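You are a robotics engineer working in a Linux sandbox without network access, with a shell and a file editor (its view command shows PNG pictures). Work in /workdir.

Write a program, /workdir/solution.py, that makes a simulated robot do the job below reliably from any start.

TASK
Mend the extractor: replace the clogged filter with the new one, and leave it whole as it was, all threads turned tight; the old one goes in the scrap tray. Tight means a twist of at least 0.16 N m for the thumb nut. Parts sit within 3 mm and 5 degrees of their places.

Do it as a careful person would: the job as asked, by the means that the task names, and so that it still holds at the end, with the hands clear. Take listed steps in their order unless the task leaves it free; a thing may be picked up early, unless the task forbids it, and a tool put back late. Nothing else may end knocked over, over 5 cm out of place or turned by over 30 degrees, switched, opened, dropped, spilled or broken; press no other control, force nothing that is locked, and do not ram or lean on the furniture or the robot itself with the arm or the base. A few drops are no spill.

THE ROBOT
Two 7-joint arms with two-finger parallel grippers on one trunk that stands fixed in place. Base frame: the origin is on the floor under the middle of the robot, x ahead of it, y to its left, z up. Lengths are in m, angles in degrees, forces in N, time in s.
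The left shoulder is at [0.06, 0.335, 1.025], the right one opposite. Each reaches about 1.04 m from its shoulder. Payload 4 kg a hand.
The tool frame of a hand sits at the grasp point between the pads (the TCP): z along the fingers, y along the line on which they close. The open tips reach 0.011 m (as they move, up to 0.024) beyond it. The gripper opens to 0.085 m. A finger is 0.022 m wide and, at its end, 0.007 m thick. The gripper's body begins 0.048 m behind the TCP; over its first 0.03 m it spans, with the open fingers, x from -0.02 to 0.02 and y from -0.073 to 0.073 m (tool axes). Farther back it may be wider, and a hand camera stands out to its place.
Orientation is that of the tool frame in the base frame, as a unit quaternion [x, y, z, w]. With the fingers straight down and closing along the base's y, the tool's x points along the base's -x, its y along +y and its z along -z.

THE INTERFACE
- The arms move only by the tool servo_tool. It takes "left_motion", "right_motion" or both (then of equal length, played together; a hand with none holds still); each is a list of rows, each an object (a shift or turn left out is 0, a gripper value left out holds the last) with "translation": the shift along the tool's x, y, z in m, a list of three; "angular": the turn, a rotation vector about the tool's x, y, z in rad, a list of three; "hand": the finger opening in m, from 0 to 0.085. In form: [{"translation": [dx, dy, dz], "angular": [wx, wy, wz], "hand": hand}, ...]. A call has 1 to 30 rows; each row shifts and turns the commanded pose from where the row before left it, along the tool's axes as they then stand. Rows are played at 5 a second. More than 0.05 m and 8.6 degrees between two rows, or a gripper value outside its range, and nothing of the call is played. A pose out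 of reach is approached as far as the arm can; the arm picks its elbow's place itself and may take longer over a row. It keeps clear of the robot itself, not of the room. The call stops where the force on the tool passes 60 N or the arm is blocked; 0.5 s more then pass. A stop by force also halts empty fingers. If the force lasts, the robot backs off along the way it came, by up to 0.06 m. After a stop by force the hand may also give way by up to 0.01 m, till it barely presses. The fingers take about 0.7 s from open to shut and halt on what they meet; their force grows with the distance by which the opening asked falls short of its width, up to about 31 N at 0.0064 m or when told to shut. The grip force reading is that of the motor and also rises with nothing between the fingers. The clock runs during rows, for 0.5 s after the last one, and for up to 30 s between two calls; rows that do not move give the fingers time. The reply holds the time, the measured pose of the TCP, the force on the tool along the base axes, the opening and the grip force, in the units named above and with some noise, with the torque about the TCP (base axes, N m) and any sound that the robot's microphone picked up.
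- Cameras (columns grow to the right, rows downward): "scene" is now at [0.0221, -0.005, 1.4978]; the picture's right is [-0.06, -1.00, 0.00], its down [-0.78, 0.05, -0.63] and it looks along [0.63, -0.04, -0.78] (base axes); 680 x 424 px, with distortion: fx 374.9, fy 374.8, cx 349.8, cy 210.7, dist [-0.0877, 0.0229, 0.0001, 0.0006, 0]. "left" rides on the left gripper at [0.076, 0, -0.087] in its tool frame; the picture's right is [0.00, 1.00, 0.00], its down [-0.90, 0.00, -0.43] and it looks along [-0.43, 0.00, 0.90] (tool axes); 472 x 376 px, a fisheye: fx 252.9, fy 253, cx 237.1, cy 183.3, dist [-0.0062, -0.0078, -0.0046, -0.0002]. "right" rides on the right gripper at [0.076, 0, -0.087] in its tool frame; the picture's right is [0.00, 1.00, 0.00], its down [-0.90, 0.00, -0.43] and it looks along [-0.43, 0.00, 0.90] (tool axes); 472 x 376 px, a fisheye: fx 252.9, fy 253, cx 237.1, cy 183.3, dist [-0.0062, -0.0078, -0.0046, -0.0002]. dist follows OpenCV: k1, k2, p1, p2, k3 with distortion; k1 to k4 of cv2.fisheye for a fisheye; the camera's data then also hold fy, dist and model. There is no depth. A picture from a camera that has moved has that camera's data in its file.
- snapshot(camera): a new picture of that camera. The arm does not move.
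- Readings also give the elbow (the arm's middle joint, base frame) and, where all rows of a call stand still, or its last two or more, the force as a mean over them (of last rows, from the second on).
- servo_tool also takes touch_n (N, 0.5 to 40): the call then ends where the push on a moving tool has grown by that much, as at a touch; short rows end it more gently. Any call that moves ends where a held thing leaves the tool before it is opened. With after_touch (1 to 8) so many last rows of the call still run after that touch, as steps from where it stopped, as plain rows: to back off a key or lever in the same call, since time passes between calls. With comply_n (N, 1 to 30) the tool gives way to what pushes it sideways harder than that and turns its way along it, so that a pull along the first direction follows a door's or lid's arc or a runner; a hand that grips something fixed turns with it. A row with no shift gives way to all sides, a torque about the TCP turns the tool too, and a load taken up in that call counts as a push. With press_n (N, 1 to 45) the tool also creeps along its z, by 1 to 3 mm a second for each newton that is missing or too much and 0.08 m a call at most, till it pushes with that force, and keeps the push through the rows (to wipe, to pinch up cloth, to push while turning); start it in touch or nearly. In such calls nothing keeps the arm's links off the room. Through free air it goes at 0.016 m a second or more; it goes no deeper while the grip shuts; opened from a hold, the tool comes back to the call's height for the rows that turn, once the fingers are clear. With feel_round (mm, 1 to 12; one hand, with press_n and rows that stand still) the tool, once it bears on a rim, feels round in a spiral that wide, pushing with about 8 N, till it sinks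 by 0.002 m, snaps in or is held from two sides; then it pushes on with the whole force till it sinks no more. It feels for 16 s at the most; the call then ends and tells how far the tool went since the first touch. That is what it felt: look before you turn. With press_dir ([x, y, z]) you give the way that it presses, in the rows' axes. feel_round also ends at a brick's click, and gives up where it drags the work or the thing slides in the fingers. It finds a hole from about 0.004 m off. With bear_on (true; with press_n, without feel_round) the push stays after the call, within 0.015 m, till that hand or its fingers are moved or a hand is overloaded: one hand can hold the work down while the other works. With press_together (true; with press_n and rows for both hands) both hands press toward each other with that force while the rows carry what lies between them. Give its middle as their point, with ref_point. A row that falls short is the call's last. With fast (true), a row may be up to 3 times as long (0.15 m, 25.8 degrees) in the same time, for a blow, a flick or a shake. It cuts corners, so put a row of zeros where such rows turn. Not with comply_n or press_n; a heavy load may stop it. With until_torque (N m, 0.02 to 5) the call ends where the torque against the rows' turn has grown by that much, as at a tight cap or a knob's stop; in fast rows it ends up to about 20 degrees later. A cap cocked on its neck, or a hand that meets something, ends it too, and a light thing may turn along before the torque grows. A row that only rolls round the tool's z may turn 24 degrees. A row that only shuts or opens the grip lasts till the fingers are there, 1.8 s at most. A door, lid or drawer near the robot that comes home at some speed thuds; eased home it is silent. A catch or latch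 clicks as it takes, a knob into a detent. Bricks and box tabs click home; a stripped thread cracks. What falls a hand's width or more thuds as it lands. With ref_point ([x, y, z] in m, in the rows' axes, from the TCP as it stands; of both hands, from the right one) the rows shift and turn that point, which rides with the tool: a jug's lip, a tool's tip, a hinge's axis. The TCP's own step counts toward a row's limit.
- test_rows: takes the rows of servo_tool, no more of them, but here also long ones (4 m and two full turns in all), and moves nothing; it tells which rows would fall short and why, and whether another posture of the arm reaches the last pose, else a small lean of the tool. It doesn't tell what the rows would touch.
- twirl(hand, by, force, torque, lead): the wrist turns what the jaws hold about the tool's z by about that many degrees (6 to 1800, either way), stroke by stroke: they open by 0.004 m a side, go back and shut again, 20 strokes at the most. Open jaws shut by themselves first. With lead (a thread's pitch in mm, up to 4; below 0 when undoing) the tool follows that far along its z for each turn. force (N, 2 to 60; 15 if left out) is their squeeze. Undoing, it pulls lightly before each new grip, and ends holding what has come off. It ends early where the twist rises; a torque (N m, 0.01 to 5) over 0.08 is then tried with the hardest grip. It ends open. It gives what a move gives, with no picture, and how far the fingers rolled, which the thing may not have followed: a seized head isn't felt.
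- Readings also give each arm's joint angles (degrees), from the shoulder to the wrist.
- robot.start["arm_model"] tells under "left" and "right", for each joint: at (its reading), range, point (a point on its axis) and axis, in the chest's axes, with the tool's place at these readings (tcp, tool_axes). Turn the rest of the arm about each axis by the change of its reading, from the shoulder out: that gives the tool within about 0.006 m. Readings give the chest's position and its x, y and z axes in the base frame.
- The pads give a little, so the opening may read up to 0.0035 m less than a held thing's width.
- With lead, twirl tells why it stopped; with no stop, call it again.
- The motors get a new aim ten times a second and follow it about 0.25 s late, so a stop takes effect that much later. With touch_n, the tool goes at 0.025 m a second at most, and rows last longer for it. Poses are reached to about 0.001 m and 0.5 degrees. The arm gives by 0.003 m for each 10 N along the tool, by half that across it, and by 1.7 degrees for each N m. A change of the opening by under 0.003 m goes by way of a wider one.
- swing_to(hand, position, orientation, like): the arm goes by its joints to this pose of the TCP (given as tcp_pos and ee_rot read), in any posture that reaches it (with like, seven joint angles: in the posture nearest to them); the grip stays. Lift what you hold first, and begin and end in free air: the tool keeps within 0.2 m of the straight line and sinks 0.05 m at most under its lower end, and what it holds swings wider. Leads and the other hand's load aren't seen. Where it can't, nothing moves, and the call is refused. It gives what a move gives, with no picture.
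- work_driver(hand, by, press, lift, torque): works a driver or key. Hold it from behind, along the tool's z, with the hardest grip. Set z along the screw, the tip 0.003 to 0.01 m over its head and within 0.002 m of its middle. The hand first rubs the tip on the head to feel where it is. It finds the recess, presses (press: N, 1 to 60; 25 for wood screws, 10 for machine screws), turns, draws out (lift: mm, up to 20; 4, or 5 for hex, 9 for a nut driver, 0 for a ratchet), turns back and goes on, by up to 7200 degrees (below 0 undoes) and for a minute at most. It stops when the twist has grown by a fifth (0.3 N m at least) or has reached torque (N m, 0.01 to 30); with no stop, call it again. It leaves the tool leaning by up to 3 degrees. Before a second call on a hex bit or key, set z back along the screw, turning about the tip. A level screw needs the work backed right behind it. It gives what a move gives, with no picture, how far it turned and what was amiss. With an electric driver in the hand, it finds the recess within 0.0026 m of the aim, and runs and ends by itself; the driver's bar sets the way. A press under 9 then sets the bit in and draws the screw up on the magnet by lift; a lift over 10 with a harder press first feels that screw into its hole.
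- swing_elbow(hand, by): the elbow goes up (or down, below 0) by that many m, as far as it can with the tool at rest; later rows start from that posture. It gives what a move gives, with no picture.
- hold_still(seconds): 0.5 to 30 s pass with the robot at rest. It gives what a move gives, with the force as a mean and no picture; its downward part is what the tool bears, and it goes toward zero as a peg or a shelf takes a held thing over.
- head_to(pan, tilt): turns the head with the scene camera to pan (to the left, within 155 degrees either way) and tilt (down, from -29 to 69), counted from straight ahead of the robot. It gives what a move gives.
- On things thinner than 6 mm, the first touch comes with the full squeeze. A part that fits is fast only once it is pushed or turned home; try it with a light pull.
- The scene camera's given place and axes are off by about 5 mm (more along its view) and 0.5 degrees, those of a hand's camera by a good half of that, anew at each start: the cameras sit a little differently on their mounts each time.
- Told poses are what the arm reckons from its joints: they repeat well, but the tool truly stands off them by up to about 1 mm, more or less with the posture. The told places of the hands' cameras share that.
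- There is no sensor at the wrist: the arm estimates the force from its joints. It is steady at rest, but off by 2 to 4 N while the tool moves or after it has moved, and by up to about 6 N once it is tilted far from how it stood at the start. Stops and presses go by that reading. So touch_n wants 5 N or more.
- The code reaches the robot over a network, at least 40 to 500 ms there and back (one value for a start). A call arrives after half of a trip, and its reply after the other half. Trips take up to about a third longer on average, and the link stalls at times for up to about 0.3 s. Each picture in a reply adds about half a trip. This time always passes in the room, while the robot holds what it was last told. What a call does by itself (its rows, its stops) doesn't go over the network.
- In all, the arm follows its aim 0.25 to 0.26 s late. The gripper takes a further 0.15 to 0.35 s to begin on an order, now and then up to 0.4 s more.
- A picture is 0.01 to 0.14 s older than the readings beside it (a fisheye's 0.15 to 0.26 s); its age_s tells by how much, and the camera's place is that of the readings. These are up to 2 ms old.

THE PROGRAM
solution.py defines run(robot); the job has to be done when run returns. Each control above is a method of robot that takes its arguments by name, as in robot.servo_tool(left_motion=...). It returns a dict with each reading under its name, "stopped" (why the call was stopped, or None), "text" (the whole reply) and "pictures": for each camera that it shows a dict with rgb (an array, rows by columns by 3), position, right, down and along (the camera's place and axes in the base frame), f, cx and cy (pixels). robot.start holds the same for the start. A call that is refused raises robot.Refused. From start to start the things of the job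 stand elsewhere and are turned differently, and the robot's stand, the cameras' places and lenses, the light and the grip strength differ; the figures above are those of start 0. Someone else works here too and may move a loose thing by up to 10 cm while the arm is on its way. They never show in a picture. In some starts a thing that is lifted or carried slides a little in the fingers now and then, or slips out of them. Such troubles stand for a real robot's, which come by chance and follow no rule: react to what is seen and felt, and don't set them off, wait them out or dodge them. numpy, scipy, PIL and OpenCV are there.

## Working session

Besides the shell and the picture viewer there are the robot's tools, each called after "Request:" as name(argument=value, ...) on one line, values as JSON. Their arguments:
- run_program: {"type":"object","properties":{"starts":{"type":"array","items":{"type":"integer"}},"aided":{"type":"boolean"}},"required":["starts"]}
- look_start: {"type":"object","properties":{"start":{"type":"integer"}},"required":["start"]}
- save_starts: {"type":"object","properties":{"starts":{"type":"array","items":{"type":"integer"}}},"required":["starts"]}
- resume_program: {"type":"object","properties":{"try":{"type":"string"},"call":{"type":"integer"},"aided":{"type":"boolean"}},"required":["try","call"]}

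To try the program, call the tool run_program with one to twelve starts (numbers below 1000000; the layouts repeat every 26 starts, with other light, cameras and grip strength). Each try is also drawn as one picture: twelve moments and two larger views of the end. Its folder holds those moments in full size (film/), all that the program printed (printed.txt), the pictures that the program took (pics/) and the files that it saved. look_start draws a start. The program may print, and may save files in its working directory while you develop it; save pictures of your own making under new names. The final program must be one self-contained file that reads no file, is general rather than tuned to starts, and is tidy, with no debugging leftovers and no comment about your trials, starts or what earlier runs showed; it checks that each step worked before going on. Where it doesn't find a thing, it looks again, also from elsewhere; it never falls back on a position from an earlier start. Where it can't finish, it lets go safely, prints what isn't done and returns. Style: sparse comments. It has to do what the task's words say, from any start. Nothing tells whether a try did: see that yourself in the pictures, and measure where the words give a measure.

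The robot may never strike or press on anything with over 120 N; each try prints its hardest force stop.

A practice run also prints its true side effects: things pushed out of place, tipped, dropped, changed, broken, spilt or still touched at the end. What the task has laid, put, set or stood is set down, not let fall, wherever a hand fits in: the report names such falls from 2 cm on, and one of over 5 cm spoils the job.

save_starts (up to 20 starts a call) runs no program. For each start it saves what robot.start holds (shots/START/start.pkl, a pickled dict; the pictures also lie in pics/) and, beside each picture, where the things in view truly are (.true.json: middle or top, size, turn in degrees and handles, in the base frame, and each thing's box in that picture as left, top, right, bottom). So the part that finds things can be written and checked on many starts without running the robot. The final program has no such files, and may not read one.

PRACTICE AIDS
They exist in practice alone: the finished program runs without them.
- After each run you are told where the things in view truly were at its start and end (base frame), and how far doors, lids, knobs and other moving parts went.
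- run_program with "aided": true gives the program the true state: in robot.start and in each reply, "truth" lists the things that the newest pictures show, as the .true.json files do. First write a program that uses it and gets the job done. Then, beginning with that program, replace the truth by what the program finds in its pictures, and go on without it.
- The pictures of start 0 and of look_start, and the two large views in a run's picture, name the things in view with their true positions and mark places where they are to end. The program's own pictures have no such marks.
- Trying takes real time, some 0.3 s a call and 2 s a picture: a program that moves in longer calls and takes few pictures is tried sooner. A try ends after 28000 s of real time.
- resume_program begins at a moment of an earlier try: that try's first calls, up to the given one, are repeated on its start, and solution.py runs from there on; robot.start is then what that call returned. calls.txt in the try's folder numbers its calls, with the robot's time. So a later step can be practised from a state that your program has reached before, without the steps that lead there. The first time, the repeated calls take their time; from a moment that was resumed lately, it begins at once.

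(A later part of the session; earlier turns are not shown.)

```bash
cd /workdir && sed -n 1,440p src/c_job.py
```

```text
# ---------------------------------------------------------------- the parts

class Part:
    """half: half length and width; height: of its top face over what it stands on; crown: what
    stands above that face; grips: (turn, width, cost); depth: where the fingertips go."""

    def __init__(self, name, edges, half, height, crown=0.0, grips=(), depth=0.0, looks=None, pleats=None):
        self.name, self.edges, self.half, self.height, self.crown = name, edges, np.array(half), height, crown
        self.grips, self.depth, self.looks, self.pleats = grips, depth, looks, pleats
        self.pose, self.fell = None, False

    def outline(self):
        x, y = (np.linspace(-h, h, 7) for h in self.half)
        return np.vstack([grid(x, y), grid(x, y, -self.height)])

    def is_at(self, pose, within):
        return self.pose is not None and np.linalg.norm(pose.p - self.pose.p) < within

    def recognised(self, view, pose):
        """Away from where it last was, a part must also have the right colours."""
        return self.looks is None or self.is_at(pose, 0.02) or self.looks(view, pose)

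    def grasps(self):
        """Poses of the hand that grip it, each with the width gripped and a cost."""
        for turn, width, cost in self.grips:
            for lean in range(8, 34, 3):
                inner = Pose((self.depth + 0.011 * np.sin(np.radians(lean))) * UP, down(turn, lean))
                yield self.pose @ inner, width, cost + lean / 20

    def approach(self):
        return (self.crown - self.depth + 0.008) * self.pose.R[:, 2]

    def put_at(self, spot, held):
        """Its pose when it is set down on a spot of the bench."""
        return Pose(spot + self.height * UP, rot('z', 90))


class Nut(Part):
    """A knurled disc on a collar. After a fall it may lie at any of the tilts in RESTS; the hand
    then stands it up in stages, leaning one way as it takes it and the other as it sets it down."""
    RESTS = (0, 52, 90, 180)
    LEANS = (-30, 48)
    MIDDLE = -DISC / 2 * UP
    WIDTH = 0.0255

    def __init__(self, end):
        super().__init__('thumb nut', nut_edges, (0.013, 0.013), NUT_HEIGHT, depth=-0.013)
        self.seat = np.array([end * STUD, 0, NUT_HEIGHT])
        self.on_stud, self.risen = True, 0.0

    def outline(self):
        rims = (0.013, 0.0), (0.013, -DISC), (COLLAR, -NUT_HEIGHT)
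        return np.vstack([circle(UP, radius, ANY, z)[:, :3] for radius, z in rims])

    def resting(self, R, foot):
        """Its pose with the disc's middle over foot and its lowest point at foot's height."""
        pose = Pose(foot - R @ self.MIDDLE, R)
        return pose.moved((foot[2] - (pose @ self.outline())[:, 2].min()) * UP)

    def righted(self, held):
        """The most upright attitude into which the leaning hand can turn it."""
        x, y, z = held.R[:, 2]
        middle, half = np.mean(self.LEANS), np.ptp(self.LEANS) / 2
        lean = middle + np.clip(wrap(np.degrees(np.arctan2(x, -z)) - middle), -half, half)
        return down(0, lean * (abs(y) < 0.6)) @ held.R

    def grasps(self):
        foot = np.r_[(self.pose @ self.MIDDLE)[:2], (self.pose @ self.outline())[:, 2].min()]
        axis = self.pose.R[:, 2]
        on_side = flat(axis) > 0.5
        for turn in range(0, 360, 90 if on_side else 15):
            width = NUT_HEIGHT if on_side and turn % 180 else self.WIDTH
            for lean in (0, 12, 24) + (*self.LEANS, -15, 36) * (self.pose.tilt > 25):
                R = down(turn + on_side * np.degrees(np.arctan2(axis[1], axis[0])), lean)
                pose = Pose(foot + (0.003 + 0.011 * flat(R[:, 2])) * UP + 0.01 * R[:, 2] * [1, 1, 0], R)
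                yield pose, width, abs(lean) / 20 + Pose(foot, self.righted(pose.inv() @ self.pose)).tilt / 5

    def approach(self):
        return 0.028 * UP if self.pose.tilt > 25 else 0.023 * UP

    def put_at(self, spot, held):
        return self.resting(self.righted(held), spot)


def box_distance(points, pose, half, top, bottom):
    local = pose.inv() @ points
    outside = np.c_[np.abs(local[:, :2]) - half, np.maximum(local[:, 2] - top, bottom - local[:, 2])]
    return np.linalg.norm(np.maximum(outside, 0), axis=1) + np.minimum(outside.max(1), 0)


# ---------------------------------------------------------------- the job

CELL = 0.004
STROKE = 280
NUT_OPEN = 0.038
TIGHT = 0.25
RESTING = [0.02, 0.02, 0.003, 0.003, 0.003, 0.2]
LEANING = [0.02, 0.02, 0.02, 0.2, 0.2, 0.2]
TILTS = [Pose([0, 0, 0], from_vec(0.26 * axis)) for axis in grid((-1, 0, 1), (-1, 0, 1)) if flat(axis) < 1.1]


class Job:
    def __init__(self, robot):
        self.robot = robot
        self.left, self.right = self.arms = Arm(robot, 'left'), Arm(robot, 'right')
        tab = [(0, 0.008, 0), (180, 0.008, 0)]
        knob = [(turn, 0.0234, 3 * (turn % 180 > 0)) for turn in range(0, 360, 30)]
        self.housing = Part('extractor', housing_edges, (0.084, 0.068), HOUSING_HEIGHT)
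        self.guard = Part('guard', guard_edges, (0.083, 0.066), GUARD_THICKNESS, 0.02, knob, 0.0025)
        self.old = Part('clogged filter', framed_filter_edges(-LIGHTER, 0.005, 0.008), (0.059, 0.059), 0.012, 0.012,
                        tab, 0.0015, looks_clogged, -LIGHTER)
        self.new = Part('new filter', new_filter_edges, (0.059, 0.059), 0.012, 0.012, tab, 0.0015, looks_new, LIGHTER)
        self.tray = Part('scrap tray', tray_edges, (0.095, 0.08), 0.03, looks=looks_red)
        self.nuts = [Nut(-1), Nut(1)]
        self.parts = [self.housing, self.guard, self.old, self.new, self.tray, *self.nuts]
        self.table = self.bench = self.guard_spot = None
        self.scene_shift = np.zeros(3)
        self.level_felt = False

    @property
    def carry(self):
        return self.table + 0.136

    # -------- moving about

    def rise(self, arm):
        if self.table is not None and arm.tip.p[2] < self.carry - 0.004:
            arm.go(arm.tip.moved((self.carry - arm.tip.p[2]) * UP), step=0.02)

    def travel(self, arm, goal, hand=None):
        """Go to a pose, above everything on the bench, with the other arm out of the way."""
        other = self.right if arm is self.left else self.left
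        self.rest(other)
        self.fly(arm, goal, hand)

    def fly(self, arm, goal, hand=None):
        if self.table is None or (flat(goal.p - arm.tip.p) < 0.006 and (arm.tip.inv() @ goal).angle < 6):
            arm.go(goal, hand=hand)
            return
        self.rise(arm)
        over = goal.moved(max(self.carry - goal.p[2], 0) * UP)
        arm.go(*([over, over, goal] if over.p[2] > goal.p[2] else [goal]), hand=hand,
               step=0.025 if arm.load else 0.035)

    def rest(self, arm):
        goal = Pose([0.42, 0.40 * arm.sign, 1.0], down(arm.work_yaw))
        if arm.load and not arm.cramped:
            self.fly(arm, arm.drawn_in(Pose([self.housing.pose.p[0] - 0.06, 0.38 * arm.sign, self.carry], arm.tip.R)))
        elif arm.cramped:
            with suppress(Setback):
                arm.go(arm.tip.moved(max(0.97 - arm.tip.p[2], 0) * UP), step=0.02)
            arm.swing(goal)
        elif np.linalg.norm(goal.p - arm.tip.p) > 0.02:
            self.fly(arm, goal)

    def clearance(self, pose, gap, part):
        points = pose @ hand_points(gap)
        gaps = [box_distance(points, self.housing.pose, (0.086, 0.013), 0.028, 0).min()]
        for other in self.parts:
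            if other is not part and other.pose is not None and self.on_bench(other, 0.01):
                gaps.append(box_distance(points, other.pose, other.half, 0, -other.height).min())
        return min(gaps)

    def awkwardness(self, arm, pose, gap, part, yaw):
        """A cost for a working pose of the hand: reach, wrist range, neighbours, turn from yaw."""
        heading = arm.heading(pose.R)
        lifted = pose.moved((min(self.carry - pose.p[2], 0.02 if part in self.nuts else 0.07)) * UP)
        cost = abs(heading - yaw) / 100 + 100 * (abs(heading - arm.middle_yaw) > 152)
        cost += 100 * (arm.overreach(pose) > 0.003) + 1000 * max(arm.overreach(lifted), 0)
        if pose.p[2] < self.table + 0.04:
            room = self.clearance(pose, gap, part)
            cost += 200 * max(0.012 - room, 0) + 20 * (room < 0.002)
        return cost

    def on_bench(self, part, within=0.004):
        return abs(part.pose.p[2] - part.height - self.table) < within

    def filter_seat(self):
        return self.housing.pose.moved(-FILTER_SINK * UP)

    def guard_seated(self):
        miss = self.housing.pose.moved(GUARD_THICKNESS * UP).inv() @ self.guard.pose
        return flat(miss.p) < 0.011 and abs(miss.p[2]) < 0.0025 and miss.tilt < 1.2 and abs(wrap(miss.yaw, 180)) < 8

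    # -------- seeing

    def sight(self, view, part, middle, half, expected=False):
        """The pose of a part within half of middle, or None. expected: it was just seen there."""
        if part in self.nuts:
            return self.sight_nut(view, part, middle, max(half))
        is_filter, rim = part.pleats is not None, None
        cell, step = (0.002, 3) if view.fisheye else (0.003, 4)
        need = (0.66 if view.fisheye else 0.6) - 0.2 * (part is self.tray)

        def starts(heights, count):
            return [pose for z in heights
                    for pose in search(view, part.edges, middle, half, z, cell, range(0, 180, step), count)]

        def plausible(f):
            if f.seen < 0.3 or (f.pose @ part.outline())[:, 2].min() < self.table - (0.005 if view.fisheye else 0.02):
                return False
            # The rim of the recess has a filter's outline too.
            if rim is not None and f.pose.tilt < 5 and np.linalg.norm(f.pose.p - rim.p) < 0.008:
                return False
            if is_filter and not view.fisheye and not part.fell and flat(f.pose.p - self.housing.pose.p) < 0.1:
                return False
            return f.score > need - 0.2 * (expected and part.is_at(f.pose, 0.012)) and part.recognised(view, f.pose)

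        if is_filter and view.fisheye and not (expected and self.on_bench(part, 0.02)):
            rim = self.sight(view, self.housing, self.housing.pose.p, half, expected)
            pose = self.sight_in_housing(view, part, rim)
            if pose is not None:
                return pose
        heights = [self.table + part.height]
        if part is self.guard:
            heights.append(self.table + HOUSING_HEIGHT + GUARD_THICKNESS)
        known = [part.pose] if part.pose and (expected or not part.fell) else []
        fits = [fit(view, part.edges, start, RESTING if start.tilt < 3 else LEANING, near=near)
                for start in known + starts(heights, 5) for near in (False, True)]
        fits = list(filter(plausible, fits))
        if part.grips and (not fits or (part.fell and not expected)):
            rough = starts(self.table + np.arange(0.015, 0.11, 0.015), 3)
            leaning = best_fits(view, part.edges, [start @ tilt for start in rough for tilt in TILTS], LEANING)
            fits += filter(plausible, [f._replace(score=f.score - 0.04) for f in leaning])
        return max(fits, key=merit).pose if fits else None

    def sight_in_housing(self, view, part, rim):
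        """A filter in its seat or, after a fall, flat on the housing or with one edge in the recess."""
        if rim is not None:
            seat = rim.moved(-FILTER_SINK * UP)
            sunk = fit(view, sunk_filter_edges(part.pleats), seat, [0.0003] * 3 + [0.001] * 3)
            if sunk.score > 0.28 and sunk.seen > 0.5 and part.recognised(view, seat):
                self.update(self.housing, rim)
                return self.filter_seat()
        if part.fell:
            top, model = self.housing.pose, framed_filter_edges(part.pleats, 0.008, 0.006)
            starts = search(view, model, top.p, (0.07, 0.07), top.p[2] + part.height, 0.002, range(0, 180, 3))
            starts += [top.turned(side) @ Pose([out, 0, 0.001], rot('y', -14)).turned(turn)
                       for side in range(0, 360, 90) for turn in (0, 90) for out in np.arange(0.005, 0.05, 0.004)]
            found = max(best_fits(view, model, starts, [0.01, 0.01, 0.001, 0.01, 0.01, 0.1]), key=merit)
            if found.score > 0.52 and found.seen > 0.65:
                return found.pose
        return None

    def floors(self, view, pixel, nut):
        """What a loose nut at this pixel may rest on: points under it, the highest first."""
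        tops = [(Pose(self.stud(nut)), np.zeros(2), NUT_HEIGHT - THREAD), (self.guard.pose, self.guard.half, 0.0)]
        tops += [(part.pose, part.half, TRAY_DEPTH * (part is self.tray)) for part in (self.old, self.new, self.tray)
                 if part.pose and self.on_bench(part, 0.01)]
        for pose, half, sunk in tops + [(Pose(self.table * UP), np.full(2, np.inf), 0.0)]:
            foot = view.ground(pixel, pose.p[2] - sunk + 0.011) - 0.011 * UP
            if box_distance(foot[None], pose, half, 1, -1)[0] < 0.008 and foot[0] < self.housing.pose.p[0] + 0.2:
                yield foot

    def sight_nut(self, view, nut, middle, radius):
        twin = view.project(self.nuts[nut is self.nuts[0]].pose @ nut.MIDDLE)
        spread, found = [0.01, 0.01, 0.0008, 0.005, 0.005, 0.2], []
        for pixel, area in orange_spots(view):
            feet = [view.ground(pixel, nut.pose.p[2] - 0.006) - 0.012 * UP] if nut.on_stud else self.floors(view, pixel, nut)
            feet = [foot for foot in feet if flat(foot - middle) < radius and (0.008 if view.fisheye else 0.014)
                    < np.sqrt(area) * np.linalg.norm(foot - view.camera.p) / view.lens['f'] < 0.038]
            if not feet or np.linalg.norm(pixel - twin) < 0.6 * np.sqrt(area):
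                continue
            if not view.fisheye:
                found.append(Fit(nut.resting(np.eye(3), feet[0]), 1.0, 1.0))
                continue
            fits = []
            for tilt in nut.RESTS[:1] if nut.on_stud else nut.RESTS:
                if tilt % 180:
                    starts = [nut.resting(rot('yz', [tilt, yaw]), foot) for foot in feet for yaw in range(0, 360, 20)]
                    fits += best_fits(view, nut_edges, starts, spread, 4)
                else:
                    fits += [fit(view, nut_edges, nut.resting(rot('y', tilt), foot + shift), spread)
                             for foot in feet for shift in grid((-0.005, 0, 0.005), (-0.005, 0, 0.005))]
            best = max(fits, key=lambda f: merit(f) + 0.15 * (f.pose.tilt < 25 and not nut.fell))
            if best.score > (0.5 if nut.fell else 0.62) and best.seen > 0.7:
                found.append(best)
        return min(found, key=lambda f: flat(f.pose.p - middle) - 0.2 * f.score).pose if found else None

    def spot(self, arm, part, view=None, expected=True):
        """Look for a part from where the hand is; tells whether it was seen."""
        view = view or arm.look()
        if part not in self.nuts:
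            view = view.without_fingers(arm.gap)
        if arm.load:
            view = view.without(arm.tip @ arm.held @ arm.load.outline())
        pose = self.sight(view, part, part.pose.p, (0.16, 0.16), expected)
        if pose is not None:
            self.update(part, pose)
        return pose is not None

    def update(self, part, pose):
        part.pose = (pose.level(pose.p[2]) if pose.tilt < 1.2 else pose).facing_like(part.pose)
        part.fell |= pose.tilt > 25
        if part is self.guard and (any(nut.on_stud for nut in self.nuts) or self.guard_seated()):
            part.pose = part.pose.facing_like(self.housing.pose)
            self.housing.pose = part.pose.moved(-GUARD_THICKNESS * UP)
            for nut in self.nuts:
                if nut.on_stud:
                    nut.pose = Pose(part.pose @ nut.seat + nut.risen * UP)

    def overview(self, pan=0):
        for arm in self.arms:
            self.rest(arm)
        self.robot.head_to(pan=pan, tilt=50)
        view = View(self.robot.snapshot(camera='scene')['pictures']['scene'])
        view.camera.p += self.scene_shift
        return view

    def viewpoint(self, arm, part):
        if arm.load:
            R = rot('z', arm.work_yaw - arm.heading(arm.held.R.T)) @ arm.held.R.T
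            back = 0.07 * R[:, 0] if arm.load in self.nuts else [arm.load.half[1] + 0.045, 0, 0]
        else:
            R = down(arm.work_yaw, 10)
            back = (0.01 + 0.3 * max(self.carry - part.pose.p[2] - 0.04, 0)) * R[:, 0]
        return Pose([*(part.pose.p - back)[:2], self.carry], R)

    def locate(self, arm, part):
        """Find a part with the hand's camera: where it last was, where the head sees it, round about."""
        shifts = [(0, 0, 0), None, (-0.08, 0, 0.05), (0, 0.12, 0.05), (0, -0.12, 0.05), (0.06, 0, 0.05)]
        for shift in shifts:
            if shift is None:
                pose = self.sight(self.overview(), part, self.housing.pose.p, (0.3, 0.55))
                if pose is None:
                    continue
                self.update(part, pose)
                shift = (0, 0, 0)
            for _ in range(3):
                before = part.pose.p
                goal = arm.drawn_in(self.viewpoint(arm, part).moved(shift))
                self.travel(arm, goal, None if arm.load else WIDE)
                if not self.spot(arm, part, expected=False):
                    break
                if flat(part.pose.p - before) < 0.03 and not any(shift):
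                    return
                shift = (0, 0, 0)
        raise Setback(f'the {part.name} is not to be seen')

    def measure_hold(self, arm):
        """Measure in the newest picture how the load sits in the fingers."""
        part, view, start = arm.load, arm.view, arm.tip @ arm.held
        if part in self.nuts:
            spread = [0.002, 0.0005, 0.0005, 0.002, 0.02, 0.001]
        else:
            spread, view = [0.005, 0.001, 0.005, 0.001, 0.15, 0.01], view.without_fingers(arm.gap)
        found = fit(view, part.edges, start, spread, arm.tip.R)
        if found.score < (0.72 if part in self.nuts else 0.82):
            spread = [0.005, 0.001, 0.005, 0.002, 0.15, 0.01]
            depths = (-0.014, -0.009, -0.004, 0, 0.005) if part in self.nuts else (0, 0.005)
            slides = [arm.tip @ Pose([x, 0, z], rot('y', pitch)) @ arm.held for x in (-0.006, 0, 0.006)
                      for z in depths for pitch in (-24, -12, 0, 12, 24)]
            slid = max((fit(view, part.edges, s, spread, arm.tip.R) for s in slides), key=lambda f: f.score)
            found = slid if slid.score > found.score + 0.06 else found
        if found.score < 0.5:
            raise Setback(f'the {part.name} is not seen in the fingers')
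        arm.held, arm.hold_view = arm.tip.inv() @ found.pose, view

    def pleats_kept(self, arm):
        """Whether the held filter looks in the newest picture as it did in the one before."""
        corners = arm.hold_view.camera @ arm.view.camera.inv() @ arm.tip @ arm.held @ grid(*[(-0.055, 0.055)] * 2)
        kept = same_pleats(arm.hold_view, arm.view, corners)
        if kept:
            arm.hold_view = arm.view.without_fingers(arm.gap)
        return kept

    def hold_kept(self, arm):
        """Whether the load sits in the fingers as it did; if not, it is measured anew."""
        before = arm.held
        if arm.load is not self.new:
            self.measure_hold(arm)
            change = before.inv() @ arm.held
            return np.linalg.norm(change.p) < 0.0015 and change.tilt < 3
        if self.pleats_kept(arm):
            return True
        # The dark filter's outline shows only against the bare bench.
        self.hover(arm, self.parking(arm), self.turns(arm.load), arm.yaw)
        return False

    # -------- getting ready

    def survey(self):
        for pan in (0, 25, -25):
            view = self.overview(pan)
            for z in (0.82, 0.78, 0.86, 0.74, 0.90):
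                starts = search(view, closed_extractor_edges, (0.65, 0), (0.25, 0.4), z, 0.003, range(0, 180, 4))
                found = max((fit(view, closed_extractor_edges, start, [0.01] * 3 + [0.003, 0.003, 0.1])
                             for start in starts), key=lambda f: f.score * f.seen)
                if found.score * found.seen > 0.62:
                    self.update(self.guard, found.pose)
                    self.table = found.pose.p[2] - HOUSING_HEIGHT - GUARD_THICKNESS
                    for part in (self.new, self.tray):
                        part.pose = self.sight(view, part, found.pose.p, (0.3, 0.55)) or part.pose
                    if self.new.pose and self.tray.pose:
                        self.map_bench(view)
                        return True
        raise Setback('the extractor, the new filter and the scrap tray are not all to be seen')

    def map_bench(self, view):
        points, rgb, seen = view.plan(self.housing.pose.p, (0.3, 0.55), self.table, CELL)
        front = self.housing.pose.p + grid(np.linspace(-0.17, -0.11, 7), np.linspace(-0.12, 0.08, 11))
        front[:, 2] = self.table
        r, g, b = np.moveaxis((cv2.GaussianBlur(rgb, (0, 0), 0.8) + 1) / view.colour(front), -1, 0)
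        bare = (r > 0.5) & (np.abs(g / r - 1) < 0.06) & (b < 1.05 * r)
        taped = (r > 0.7) & (g > 0.82 * r) & (b < 0.85 * g)
        free = cv2.medianBlur(np.uint8(seen & (bare | taped)), 3) > 0
        self.bench = points, free

    def calibrate(self, arm):
        """Find where the camera sits on the hand, from two looks at the guard half a turn apart."""
        for _ in range(2):
            before, looks = self.guard.pose.p, []
            for yaw in (arm.work_yaw + 180 * arm.sign, arm.work_yaw):
                self.travel(arm, arm.drawn_in(Pose([*before[:2], self.carry], down(yaw))), WIDE)
                view = arm.look().without_fingers(arm.gap)
                starts = [start for z in before[2] + np.array([-0.007, 0, 0.007])
                          for start in search(view, guard_edges, before, (0.13, 0.13), z, 0.002, range(0, 180, 3))]
                found = max(best_fits(view, guard_edges, starts, [0.02, 0.02, 0.01, 0.005, 0.005, 0.2]), key=merit)
                if found.score < 0.62:
                    self.locate(arm, self.guard)
                    raise Setback('the guard is not where it was')
                looks.append((arm.tip.R, found.pose))
            (R1, first), (R2, second) = looks
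            error = np.linalg.lstsq((R1 - R2)[:, :2], first.p - second.p, rcond=None)[0]
            if np.linalg.norm(error) > 0.014:
                raise Setback('the guard was moved')
            arm.camera_place[:2] -= error
            seen = second.level(second.p[2]).moved(-R2[:, :2] @ error)
            self.update(self.guard, seen)
            if flat(seen.p - before) < 0.04:
                break
        if not self.level_felt:
            self.feel_level(arm, before)
        level = self.table + HOUSING_HEIGHT + GUARD_THICKNESS
        arm.camera_place[2] += seen.p[2] - level
        self.update(self.guard, seen.level(level))
        return True
```

```bash
cd /workdir && sed -n 441,880p src/c_job.py
```

```text
    def feel_level(self, arm, scene_guard):
        """Touch a nut to learn the true height, and set the head camera's findings right by it."""
        top = min((nut.pose.p for nut in self.nuts), key=lambda p: flat(p - arm.shoulder))
        above = Pose(top + 0.014 * UP, down(arm.work_yaw))
        self.travel(arm, above, 0.0)
        arm.settle(above)
        if arm.feel_down(top[2] - 0.014, 5) < 0.003:
            raise Setback('no nut is felt where it was seen')
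        level = arm.tip.p[2] - NUT_HEIGHT
        self.rise(arm)
        shift = np.r_[self.guard.pose.p[:2], level] - scene_guard
        self.table, self.level_felt = level - HOUSING_HEIGHT - GUARD_THICKNESS, True
        if flat(shift) < 0.03:
            self.scene_shift = shift
        shift = np.r_[self.scene_shift[:2], shift[2]]
        self.new.pose, self.tray.pose = self.new.pose.moved(shift), self.tray.pose.moved(shift)
        self.bench = self.bench[0] + shift, self.bench[1]

    # -------- picking and placing

    def free_spots(self, arm, part, barred=()):
        """Points of the bench within the arm's reach and with room for a part, the best first."""
        points, bare = self.bench
        edge = int(np.median([np.argmax(column) for column in bare.T if column.any()]))
        taken = np.zeros_like(bare)
        others = [(other.pose, other.half) for other in self.parts if other is not part and other.pose]
        if self.guard_spot is not None and part is not self.guard:
            others.append((self.guard.put_at(self.guard_spot, None), self.guard.half))
        for pose, half in others + [(Pose(pose.p), np.array([0.02, 0.02])) for pose in barred]:
            taken |= (box_distance(points.reshape(-1, 3), pose, half, 1, -1) < 0).reshape(bare.shape)

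        def room(mask, half):
            kernel = np.ones(2 * np.rint(half[::-1] / CELL).astype(int) + 1)
            inside = cv2.erode(np.uint8(mask), kernel, borderValue=0)
            return cv2.distanceTransform(inside, cv2.DIST_L2, 3) * CELL

        inland = points[..., 0] - points[edge, 0, 0]
        if part in self.nuts:
            near, gap = self.stud(part), room(bare & ~taken, part.half)
            cost = 10 * np.maximum(0.033 - gap, 0) + np.maximum(0.16 - inland, 0)
        else:
            near = self.housing.pose.p + [-0.1, 0.15 * arm.sign, 0]
            gap, overhang = room((bare | (inland < 1.5 * CELL)) & ~taken, part.half), part.half[1] - inland
            cost = 10 * np.maximum(0.025 - gap, 0) + 5 * np.maximum(overhang, 0) + 9 * (overhang > 0.04)
        cost = cost + np.linalg.norm(points[..., :2] - near[:2], axis=-1) + 9 * (gap < 0.011)
        cost += 9 * (np.linalg.norm(points[..., :2] - arm.shoulder[:2], axis=-1) > REACH - 0.03)
        points, cost = points[::2, ::2].reshape(-1, 3), cost[::2, ::2].ravel()
        for i in np.argsort(cost)[:min((cost < 9).sum(), 600)]:
            yield np.r_[points[i, :2], self.table]

    def placing(self, arm, target, turns, yaw=None):
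        """The handiest pose of the hand that puts its load at target, turned by one of turns."""
        poses = [target.swivelled(turn) @ arm.held.inv() for turn in turns]
        yaw = arm.work_yaw if yaw is None else yaw
        return min(poses, key=lambda pose: self.awkwardness(arm, pose, arm.width + 0.02, arm.load, yaw))

    def turns(self, part):
        return range(0, 360, 15 if part in self.nuts else 180)

    def grasp(self, arm, part, bound_for):
        """The handiest grasp, and its width, among those with which the hand reaches bound_for."""
        options = []
        for pose, width, cost in part.grasps():
            cost += self.awkwardness(arm, pose, width + 0.02, part, arm.work_yaw)
            if bound_for:
                ends = [bound_for.turned(turn) @ part.pose.inv() @ pose for turn in (0, 180)]
                cost += 0.3 * min(self.awkwardness(arm, end, 0.0, part, arm.work_yaw) for end in ends)
            options.append((cost, pose, width))
        _, pose, width = min(options, key=lambda option: option[0])
        if arm.overreach(pose) > 0.006:
            raise Setback(f'the {part.name} is out of reach')
        return pose, width

    def pick(self, arm, part, bound_for=None):
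        """Take up a part that has just been located."""
        for _ in range(3):
            grasp, width = self.grasp(arm, part, bound_for)
            before = part.pose.p
            self.travel(arm, grasp.moved(part.approach()), width + 0.022)
            if not self.spot(arm, part):
                raise Setback(f'the {part.name} is no longer there')
            if np.linalg.norm(part.pose.p - before) < 0.005:
                break
        grasp, width = self.grasp(arm, part, bound_for)
        self.travel(arm, grasp.moved(part.approach()))
        arm.settle(grasp.moved(part.approach()))
        if part.pose.tilt > 3 and part not in self.nuts:
            arm.go(grasp, step=0.0025, touch_n=7)
        elif arm.feel_down(grasp.p[2], 7) > 0.004:
            raise Setback(f'the fingers do not get down beside the {part.name}')
        arm.grip(0.0)
        if abs(arm.gap - width) > 0.003:
            arm.grip(width + 0.02)
            raise Setback(f'the fingers did not close on the {part.name}')
        if not self.take_up(arm, part):
            raise Setback(f'the {part.name} is stuck')

    def take_up(self, arm, part):
        """Lift what the fingers have closed on; if it holds fast, leave it."""
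        arm.load, arm.width, arm.held = part, arm.gap, arm.tip.inv() @ part.pose
        arm.held.p[1] = NUT_HEIGHT / 2 * arm.held.R[1, 2] if part in self.nuts else 0
        part.fell, start = False, arm.tip
        height, force = (0.012, 7) if part in self.nuts else (0.03, 12)
        if arm.go(start.moved(height * UP), step=0.004, touch_n=force):
            arm.feel_down(start.p[2])
            self.release(arm)
            return False
        if part is not self.new:
            self.rise(arm)
        arm.look()
        self.measure_hold(arm)
        return True

    def release(self, arm):
        part, arm.load = arm.load, None
        part.pose = arm.tip @ arm.held
        arm.grip(arm.width + 0.013)

    def hover(self, arm, target, turns, yaw=None):
        self.travel(arm, self.placing(arm, target, turns, yaw).moved(0.035 * UP))
        arm.look()
        self.measure_hold(arm)

    def set_down(self, arm, target, turns):
        """Set the load down gently; tells whether it met its support at the right height."""
        part = arm.load
        self.hover(arm, target, turns)
        goal = self.placing(arm, target, turns, arm.yaw)
        goal.p[2] = max(goal.p[2], self.table + 0.011 * flat(goal.R[:, 2]))
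        arm.go(goal.moved(0.02 * UP), step=0.02)
        if arm.feel_down(goal.p[2] - 0.004) > 0.008:
            return False
        self.release(arm)
        self.update(part, part.pose if target.tilt > 25 else part.pose.level(target.p[2]))
        self.rise(arm)
        return True

    def parking(self, arm, barred=()):
        """A place for the load. A nut that is not yet upright there needs room for the leaning hand."""
        part = arm.load
        for spot in self.free_spots(arm, part, barred):
            target = part.put_at(spot, arm.held)
            pose = self.placing(arm, target, self.turns(part))
            yaw = arm.heading(pose.R)
            poses = [pose] + [Pose(spot + 0.01 * UP, down(yaw, lean)) for lean in Nut.LEANS if target.tilt > 25]
            if all(self.awkwardness(arm, pose, arm.width + 0.02, part, yaw) < 1.5 for pose in poses):
                return target
        raise Setback(f'there is no free place for the {part.name}')

    def put_aside(self, arm):
        barred = []
        for _ in range(3):
            barred.append(self.parking(arm, barred))
            if self.set_down(arm, barred[-1], self.turns(arm.load)):
                return
        raise Setback(f'the {arm.load.name} does not get down onto the bench')

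    def fit_onto(self, arm, base, place, drop, yaw=None):
        """Bring the load to its place on base, from drop above it, and let go once it is down."""
        part, misses = arm.load, 0

        def goal():
            target = base.pose.level(base.pose.p[2]) @ Pose(place)
            return self.placing(arm, target, self.turns(part), yaw)

        for _ in range(7):
            self.locate(arm, base)
            if base is self.guard and not self.guard_seated():
                raise Setback('the guard is no longer on the studs')
            if not self.hold_kept(arm):
                continue
            if arm.overreach(goal().moved(drop * UP)) > 0.007 or goal().p[2] < base.pose.p[2] - FILTER_SINK * (part is self.new):
                raise Setback(f'the {part.name} is held too awkwardly')
            self.travel(arm, goal().moved((drop + 0.003) * UP))
            before, view = goal(), arm.look()
            if not self.hold_kept(arm):
                continue
            if base is self.guard and not (self.spot(arm, base, view) and flat(goal().p - before.p) < 0.003):
                continue
            arm.settle(goal().moved(drop * UP))
            z = goal().p[2]
            arm.feel_down(z - 0.003)
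            for way in ({}, {'feel_round': 3}):
                if z + 0.0025 < arm.tip.p[2] < z + drop - 0.002:
                    arm.play([STILL] * 10, press_n=8, press_dir=(-UP @ arm.tip.R).tolist(), **way)
            if arm.tip.p[2] < z + 0.0025 and (part is not self.new or arm.look() and self.pleats_kept(arm)):
                self.release(arm)
                return
            misses += 1
            if misses == 3:
                break
        raise Setback(f'the {part.name} does not go into its place')

    # -------- the nuts

    def stud(self, nut):
        return self.housing.pose @ (nut.seat + GUARD_THICKNESS * UP)

    def nearest_arm(self, point):
        return min(self.arms, key=lambda arm: flat(point - arm.shoulder))

    def find_nut(self, nut):
        """Find a loose nut. One that fell or strayed is set upright near its stud."""
        own = self.nearest_arm(self.stud(nut))
        for _ in range(6):
            self.locate(self.nearest_arm(nut.pose.p) if nut.fell else own, nut)
            if flat(nut.pose.p - self.stud(nut)) < 0.006 and nut.pose.tilt < 25:
                nut.on_stud, nut.fell = True, False
                return
            if self.on_bench(nut) and flat(nut.pose.p - own.shoulder) < REACH - 0.02 and not nut.fell:
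                return
            nut.fell, arm = True, self.nearest_arm(nut.pose.p)
            self.pick(arm, nut)
            self.put_aside(arm)
        raise Setback('the thumb nut does not come to stand upright')

    def spot_on_stud(self, arm, nut):
        if not self.spot(arm, nut) or flat(nut.pose.p - self.stud(nut)) > 0.007:
            nut.on_stud, nut.fell = False, True
            raise Setback('the thumb nut is not seen on its stud')

    def round_nut(self, arm, nut, yaw, look):
        """Set the open fingers round a nut on its stud, upright and at this yaw."""
        if arm.gap < NUT_OPEN - 0.004:
            arm.grip(NUT_OPEN)
        if abs(arm.yaw - yaw) > 10:
            arm.play(roll(arm.yaw - yaw) + [STILL])
        if look:
            self.spot_on_stud(arm, nut)
        arm.settle(Pose(nut.pose.p + nut.depth * UP, down(yaw)), 0.0008)

    def reach_nut(self, arm, nut):
        self.locate(arm, self.guard)
        yaw = arm.work_yaw if nut.pose.p[1] * arm.sign > self.guard.pose.p[1] * arm.sign else 3 * arm.work_yaw
        for _ in range(3):
            before = nut.pose.p
            above = Pose(before + 0.006 * UP, down(yaw))
            if arm.overreach(above) > 0.008:
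                raise Setback('the thumb nut is out of reach')
            self.travel(arm, above, NUT_OPEN)
            self.spot_on_stud(arm, nut)
            if flat(nut.pose.p - before) < 0.004:
                break
        arm.settle(Pose(nut.pose.p + 0.004 * UP, down(yaw)), 0.0015)
        if arm.feel_down(nut.pose.p[2] + nut.depth, 7) > 0.004:
            raise Setback('the fingers do not get down beside the thumb nut')

    def follow_thread(self, nut, degrees):
        low = (self.guard.pose @ nut.seat)[2]
        nut.risen = np.clip(nut.pose.p[2] - low - PITCH * degrees / 360, 0, THREAD)
        nut.pose = Pose([*nut.pose.p[:2], low + nut.risen])

    def unscrew(self, arm, nut):
        self.reach_nut(arm, nut)
        yaw, needed = arm.middle_yaw - STROKE / 2, int(360 * THREAD / PITCH / STROKE)
        for stroke in range(needed + 6):
            self.round_nut(arm, nut, yaw, stroke % 3 == 0)
            arm.play([SHUT] + roll(-STROKE, -PITCH * STROKE / 360) + [{'hand': NUT_OPEN}] + roll(STROKE))
            self.follow_thread(nut, -STROKE)
            if stroke >= needed:
                self.round_nut(arm, nut, arm.work_yaw, True)
                arm.grip(0.0)
                nut.on_stud = False
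                if abs(arm.gap - nut.WIDTH) < 0.002 and self.take_up(arm, nut):
                    return
                nut.on_stud = True
        raise Setback('the thumb nut does not come off')

    def tighten(self, arm, nut):
        self.reach_nut(arm, nut)
        yaw = arm.middle_yaw + STROKE / 2
        for stroke in range(13):
            self.round_nut(arm, nut, yaw, stroke % 3 == 0)
            sink = PITCH * STROKE / 360 + 0.001 * (stroke == 0)
            firm = arm.play([SHUT] + roll(STROKE, sink), until_torque=TIGHT)
            self.follow_thread(nut, yaw - arm.yaw)
            if firm or stroke > 7:
                self.round_nut(arm, nut, arm.middle_yaw + 60, True)
                stopped = arm.twirl(360, torque=TIGHT if stroke < 10 else 0.2, lead=1000 * PITCH)
                arm.grip(NUT_OPEN)
                if stopped and 'torque' in stopped:
                    return
                self.follow_thread(nut, 360)
        raise Setback('the thumb nut does not come tight')

    def nut_rise(self, arm, nut):
        """How far a nut stands above its seat, by touch."""
        top = self.guard.pose @ nut.seat
        above = Pose([*nut.pose.p[:2], top[2] + THREAD + 0.006], down(arm.yaw))
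        arm.go(above, step=0.01)
        arm.grip(0.0)
        arm.feel_down(top[2] - 0.004, 5)
        rise = arm.tip.p[2] - top[2]
        self.rise(arm)
        return rise

    # -------- the steps; each tells whether its aim is seen to be reached

    def take_nut_off(self, nut):
        arm = self.nearest_arm(self.stud(nut))
        if self.guard_spot is None:
            self.guard_spot = next(self.free_spots(self.right, self.guard), None)
        if not nut.on_stud:
            self.find_nut(nut)
        if not nut.on_stud:
            return True
        self.unscrew(arm, nut)
        self.put_aside(arm)
        return False

    def take_guard_off(self):
        arm = self.right
        self.locate(arm, self.guard)
        if self.on_bench(self.guard) and self.guard.pose.tilt < 3:
            self.guard_spot = None
            return True
        self.pick(arm, self.guard)
        self.put_aside(arm)
        return False

    def scrap_old_filter(self):
        arm = self.left
        self.old.pose = self.old.pose or self.filter_seat()
        self.locate(arm, self.old)
        if flat(self.old.pose.p - self.housing.pose.p) > 0.1:
            self.locate(arm, self.tray)
            corners = self.tray.pose.inv() @ self.old.pose @ self.old.outline()
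            if (np.abs(corners[:, :2]) < self.tray.half).all() and corners[:, 2].max() < -0.006 and not self.old.fell:
                return True
        self.pick(arm, self.old)
        self.locate(arm, self.tray)
        floor = self.tray.pose.level(self.table + self.tray.height - TRAY_DEPTH + self.old.height)
        inward = floor.R[:, 0] * np.sign(floor.R[:, 0] @ (arm.shoulder - floor.p))
        if not self.set_down(arm, floor.moved(0.012 * inward), range(0, 360, 90)):
            raise Setback('the clogged filter does not get down into the tray')
        return False

    def fit_new_filter(self):
        arm = self.right
        self.locate(arm, self.new)
        if self.new.is_at(self.filter_seat(), 0.001) and not self.new.fell:
            return True
        from_bench = self.on_bench(self.new)
        self.pick(arm, self.new, self.filter_seat())
        if from_bench:
            self.fit_onto(arm, self.housing, -FILTER_SINK * UP, FILTER_SINK + self.new.height + 0.02)
        else:
            self.put_aside(arm)
        return False

    def fit_guard(self):
        arm = self.right
        self.locate(arm, self.guard)
        if self.guard_seated() and not self.guard.fell:
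            return True
        self.pick(arm, self.guard, self.housing.pose.moved(GUARD_THICKNESS * UP))
        self.fit_onto(arm, self.housing, GUARD_THICKNESS * UP, 0.023)
        return False

    def fit_nut(self, nut):
        arm = self.nearest_arm(self.stud(nut))
        if not self.guard_seated() and not self.fit_guard():
            return False
        if not nut.on_stud:
            self.find_nut(nut)
        if not nut.on_stud:
            self.pick(arm, nut)
            outward = self.stud(nut) - self.housing.pose.p
            yaw = arm.heading(down(np.degrees(np.arctan2(outward[1], outward[0]))))
            self.fit_onto(arm, self.guard, nut.seat + THREAD * UP, 0.011, yaw)
            nut.on_stud, nut.risen = True, THREAD
        self.tighten(arm, nut)
        if self.nut_rise(arm, nut) < 0.002:
            return True
        self.unscrew(arm, nut)
        raise Setback('the thumb nut came tight before it was down')

    # -------- the whole

    def recover(self):
        """Empty the hands without letting anything fall, and lift them."""
        for arm in self.arms:
            for attempt in range(4):
                try:
                    if not arm.load and arm.gap < NUT_OPEN - 0.005:
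                        arm.grip(min(arm.gap + 0.014, NUT_OPEN))
                    if arm.cramped:
                        self.rest(arm)
                    if arm.load and attempt < 2:
                        arm.grip(0.0)
                        self.put_aside(arm)
                    elif arm.load:
                        arm.load.fell = True
                        arm.feel_down(self.table)
                        self.release(arm)
                    self.rise(arm)
                    break
                except (Setback, self.robot.Refused) as trouble:
                    print(f'While clearing the {arm.side} hand: {trouble}')

    def persist(self, aim, step, *arguments):
        for _ in range(8):
            try:
                if step(*arguments):
                    print(f'Done: {aim}.')
                    return True
            except (Setback, self.robot.Refused) as trouble:
                print(f'Trying to {aim}: {trouble}')
                self.recover()
        return False

    def steps(self):
        yield 'find the parts', self.survey
        first = min(self.arms, key=lambda arm: min(flat(nut.pose.p - arm.shoulder) for nut in self.nuts))
        for arm in sorted(self.arms, key=lambda arm: arm is not first):
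            yield f'calibrate the {arm.side} camera', self.calibrate, arm
        self.nuts.sort(key=lambda nut: -nut.pose.p[1])
        for side, nut in zip(('left', 'right'), self.nuts):
            yield f'take off the {side} thumb nut', self.take_nut_off, nut
        yield 'take off the guard', self.take_guard_off
        yield 'put the clogged filter in the scrap tray', self.scrap_old_filter
        yield 'fit the new filter', self.fit_new_filter
        yield 'fit the guard', self.fit_guard
        for side, nut in zip(('right', 'left'), self.nuts[::-1]):
            yield f'fit and tighten the {side} thumb nut', self.fit_nut, nut
        yield 'see that the clogged filter is still in the scrap tray', self.scrap_old_filter


def run(robot):
    job = Job(robot)
    for aim, *step in job.steps():
        if not job.persist(aim, *step):
            print(f'Not done: could not {aim}; the later steps are left undone too.')
            break
    job.recover()
    for arm in job.arms:
        job.persist(f'clear the {arm.side} hand', lambda: job.rest(arm) or True)
```

View /workdir/dev/m.png

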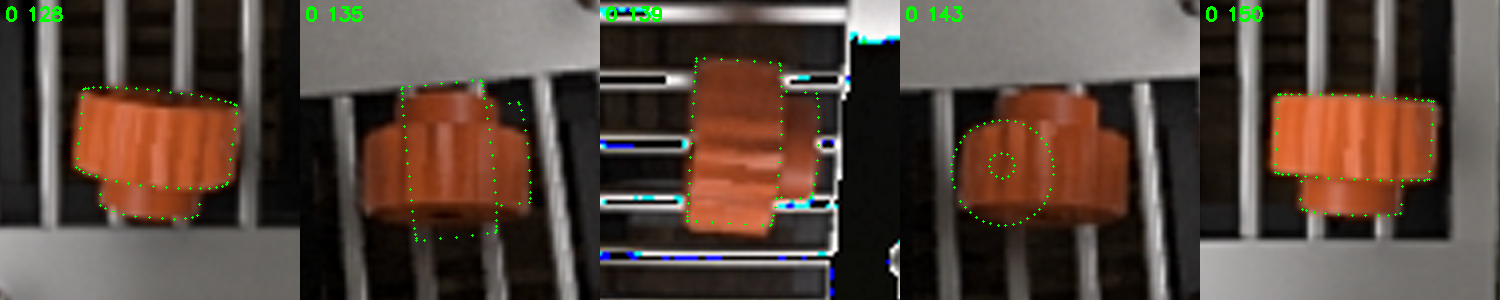

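```bash
cd /workdir && cat runs/020_start16/printed.txt | cut -c1-220 | head -30; tail -30 runs/020_start16/log.txt | cut -c1-260; cat dev/t45.py dev/t35.py dev/rp.py
```

```text
Done: find the parts.
Done: calibrate the left camera.
Done: calibrate the right camera.
Done: off.
DROP 0 here lean 7 from [-113.9, -60.7, 65.3] -> [([-1100.1, -861.7, -808.2], 180)]
  trouble the thumb nut is not to be seen
  trouble the thumb nut is not to be seen
  trouble the thumb nut is not to be seen
   False False 74 s []
Done: off.
DROP 1 here lean 7 from [-113.1, 49.5, 39.3] -> [([-141.0, -4.7, -68.1], 180), ([-1100.0, -861.7, -808.1], 180)]
   True False 100 s [([-122.0, 48.3, -68.1], 0)]
DROP 2 guard lean -2 from [-43.2, -46.5, 73.3] -> [([-41.0, -50.7, 12.9], 28), ([-1100.0, -861.7, -808.1], 180)]
  trouble the thumb nut is not seen in the fingers
   True False 117 s [([-100.0, 47.3, -68.1], 0)]
DROP 3 here lean 14 from [-96.7, 48.9, 47.8] -> [([-152.0, 49.3, -68.1], 180), ([-1100.0, -861.7, -808.1], 180)]
   True False 142 s [([-122.0, 48.3, -68.1], 0)]
DROP 4 edge lean -18 from [0.1, 44.3, 72.3] -> [([4.0, 41.3, 13.9], 0), ([-1100.0, -861.7, -808.1], 180)]
   True False 45 s [([-115.0, 48.3, -68.1], 0)]
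prep the left arm does not get where it should
While clearing the left hand: it found no way there; nothing moved
While clearing the left hand: it found no way there; nothing moved
While clearing the left hand: it found no way there; nothing moved
While clearing the left hand: it found no way there; nothing moved
Trying to find: it found no way there; nothing moved
While clearing the left hand: it found no way there; nothing moved
While clearing the left hand: it found no way there; nothing moved
While clearing the left hand: it found no way there; nothing moved
While clearing the left hand: it found no way there; nothing moved
Trying to find: it found no way there; nothing moved
1119.7 #555     servo l 2  [581.7, 213.9, 969.9] q3,7 35.3 -87.3 f [-0.1, 1.1, -1.1] tz -0.02 gap 0.0252 31.2  
1121.2 #557     servo l 2  [581.7, 213.9, 969.9] q3,7 35.3 -87.3 f [-0.1, 1.5, -1.1] tz 0.03 gap 0.0252 31.3  
1122.8 #559     servo l 2  [581.7, 213.9, 969.9] q3,7 35.3 -87.3 f [0.1, 1.1, -1.1] tz 0.07 gap 0.0252 30.5  
1122.8 #560 find_nut thumb nut
1122.8 #560 locate left thumb nut
1124.7 #561     servo l 4  [582.2, 214.9, 875.5] q3,7 32.7 -84.5 f [1.3, 1.0, -0.6] tz 0.15 gap 0.0252 30.6  
1125.7 #563   sight thumb nut None [] others [] 0 
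1128.2 #564     servo l 6  [582.1, 214.1, 969.3] q3,7 34.1 -87.8 f [0.4, 0.5, -0.9] tz -0.12 gap 0.0252 31.1  
1128.2 #565 !! locate Refused('it found no way there; nothing moved')
1128.2 #565 recover
1129.8 #566     servo l 2  [582.2, 214.4, 970.4] q3,7 34.1 -87.8 f [0.8, 0.3, -1.4] tz -0.09 gap 0.0252 31.6  
1131.4 #568     servo l 2  [582.2, 214.4, 970.3] q3,7 34.1 -87.8 f [0.8, 0.5, -1.3] tz -0.16 gap 0.0252 30.7  
1132.9 #570     servo l 2  [582.2, 214.4, 970.3] q3,7 34.1 -87.8 f [1.0, 0.6, -1.5] tz -0.12 gap 0.0252 30.7  
1134.4 #572     servo l 2  [582.2, 214.4, 970.3] q3,7 34.1 -87.8 f [1.1, 0.6, -1.3] tz -0.15 gap 0.0252 30.6  
1134.4 #573 find_nut thumb nut
1134.4 #573 locate left thumb nut
1136.3 #574     servo l 4  [582.6, 214.2, 875.9] q3,7 33.3 -84.6 f [0.0, -0.7, -0.2] tz 0.04 gap 0.0252 30.5  
1137.4 #576   sight thumb nut None [] others ['0.43', '0.43'] 124 
1140.7 #577     servo l 6  [582.2, 215.0, 970.4] q3,7 34.6 -87.9 f [0.9, 0.5, -1.5] tz 0.12 gap 0.0252 30.9  
1140.7 #578 !! locate Refused('it found no way there; nothing moved')
1140.7 #578 recover
1142.2 #579     servo l 2  [582.3, 215.1, 970.2] q3,7 34.6 -87.9 f [0.6, 0.2, -2.0] tz 0.13 gap 0.0252 31.3  
1143.7 #581     servo l 2  [582.3, 215.1, 970.2] q3,7 34.6 -87.9 f [0.6, 0.4, -1.6] tz 0.02 gap 0.0252 30.6  
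1145.3 #583     servo l 2  [582.3, 215.1, 970.2] q3,7 34.6 -87.9 f [0.8, 0.5, -1.9] tz 0.03 gap 0.0252 30.8  
1146.9 #585     servo l 2  [582.3, 215.1, 970.2] q3,7 34.6 -87.9 f [0.7, 0.4, -1.7] tz 0.03 gap 0.0252 30.3  
1146.9 #586 recover
1148.5 #587     servo l 2  [582.3, 215.1, 970.2] q3,7 34.6 -87.9 f [0.6, 0.5, -2.0] tz 0.03 gap 0.0252 30.3  
1150.2 #589     servo l 2  [582.3, 215.1, 970.2] q3,7 34.6 -87.9 f [0.4, 0.5, -1.8] tz 0.05 gap 0.0252 31.0  
1151.8 #591     servo l 2  [582.3, 215.1, 970.2] q3,7 34.6 -87.9 f [0.4, 0.3, -1.7] tz 0.05 gap 0.0252 30.6  
1153.4 #593     servo l 2  [582.3, 215.1, 970.2] q3,7 34.6 -87.9 f [0.6, 0.6, -1.7] tz 0.03 gap 0.0252 30.8  
import sys; sys.path[:0]=['dev']
from rp import *
ims=[]
for a in sys.argv[1:]:
    run,ns=a.split(':'); R=records(run)
    for n in map(int,ns.split(',')):
        r=min([q for q in R if q['part']=='thumb nut' and 'got' in q],key=lambda r:abs(r['n']-n)); v=view(r); j,part=job(r)
        T=true(r,near=r['last'][0]); p=j.sight(v,part,*r['args'])
        model=nut_edges
        im=draw(v,model,p,4) if p else cv2.resize(v.rgb[:,:,::-1].clip(0,255).astype('u1'),None,fx=4,fy=4,interpolation=cv2.INTER_CUBIC)
        c=(v.project(T.p-0.009*UP)*4).astype(int); h=150
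        im=cv2.copyMakeBorder(im,h,h,h,h,0)[c[1]:c[1]+2*h,c[0]:c[0]+2*h].copy()
        cv2.putText(im,f"{run[9:]} {r['n']}",(5,20),0,0.6,(0,255,0),2); ims.append(im)
mont(ims,5)
import sys; sys.path[:0]=['dev']
from rp import *
import time
from multiprocessing import Pool
cv2.setNumThreads(1)
def one(run):
    out=[]; R=[r for r in records(run) if 'got' in r]; n=0; E=[]
    for i,r in enumerate(R):
        if r['part']=='extractor' and i+1<len(R) and R[i+1]['n']==r['n'] and 'filter' in R[i+1]['part']: continue
        if ONLY and r['part'] not in ONLY: continue
        T=true(r,near=r['got'][0] if r['got'] else r['last'][0] if r['last'] else None); v=view(r)
        j,part=job(r); t=time.time(); p=j.sight(v,part,*r['args']); t=time.time()-t; n+=1
        f=lambda p:None if p is None else np.round((p-(T.p if T else 0))*1000).astype(int).tolist()
        if p and r['got'] and v.fisheye: E.append(np.abs(p.p-r['got'][0])*1000)
        was,now=f(r['got'] and r['got'][0]),f(p and p.p)
        lim=4 if v.fisheye else 25
        if (was is None)!=(now is None) or (now and max(map(abs,now))>lim) or (was and max(map(abs,was))>lim):
            out.append(' '.join(map(str,(run,r['n'],r['part'],'' if v.fisheye else 'scene',r['args'][2:],'fell'*part.fell,'was',was,'now',now,p and 'tilt %.0f'%p.tilt,'%.1fs'%t))))
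    return out+[f'{run} {n} checked; change max {np.round(np.max(E,0),1)} mean {np.round(np.mean(E,0),2)}']
ONLY=[x for x in sys.argv[1].split(',') if x]
with Pool(2) as P:
    for o in P.imap(one,sys.argv[2:]): print('\n'.join(o),flush=True)
import sys,pickle,glob,os; sys.path[:0]=['dev']
import sol
from sol import *
from t1 import draw,mont,fmt
from top import load
def records(run):
    d=glob.glob(f'runs/{run}')[0]
    snaps=[int(l.split()[0]) for l in open(d+'/calls.txt') if l.strip().endswith('snapshot')]
    pics=[f for f in sorted(glob.glob(d+'/pics/*.png')) if not os.path.basename(f).startswith('000')]
    m=dict(zip(snaps,pics)); out=[]
    with open(d+'/views.pkl','rb') as f:
        while True:
            try: r=pickle.load(f)
            except EOFError: break
            r['file']=m[max(k for k in m if k<=r['n'])]; out.append(r)
    return out
def view(r,gap=None):
    v=View(load(r['file'])); v.camera=Pose(r['p'],r['R'])
    if 'open' in r: v.open=np.float32(np.unpackbits(r['open']).reshape(v.open.shape))
    elif gap: v=v.without_fingers(gap)
    return v
def get(run,n,k=0): return [r for r in records(run) if r['n']==n][k]
def crop(v,model,pose,sc=4,h=45):
    im=draw(v,model,pose,sc); c=(v.project(pose.p)*sc).astype(int); h*=sc
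    im=cv2.copyMakeBorder(im,h,h,h,h,0); return im[c[1]:c[1]+2*h,c[0]:c[0]+2*h]
class Fake:
    Refused=RuntimeError
    start=pickle.load(open('shots/0/start.pkl','rb'))
NAMES = {'extractor': 'fume extractor', 'guard': 'filter guard'}
TOP = {'extractor': 0.031, 'guard': -0.008, 'clogged filter': 0.0, 'new filter': 0.0, 'thumb nut': 0.009, 'scrap tray': 0.015}
def true(r,name=None,near=None):
    name=name or r['part']
    T=[t for t in r.get('truth') or [] if t['name']==NAMES.get(name,name)]
    if not T: return None
    t=min(T,key=lambda t:0 if near is None else flat(near-t['centre']))
    return Pose(t['centre']+TOP[name]*UP,rot('z',t['yaw']+90*(name=='scrap tray')))
def job(r):
    j=Job(Fake); j.table=r['table']
    for q,(pose,fell,on) in zip(j.parts,r['parts']):
        q.pose=pose and Pose(*pose); q.fell=fell
        if on is not None: q.on_stud=on
    return j,j.parts[r['index']]
```

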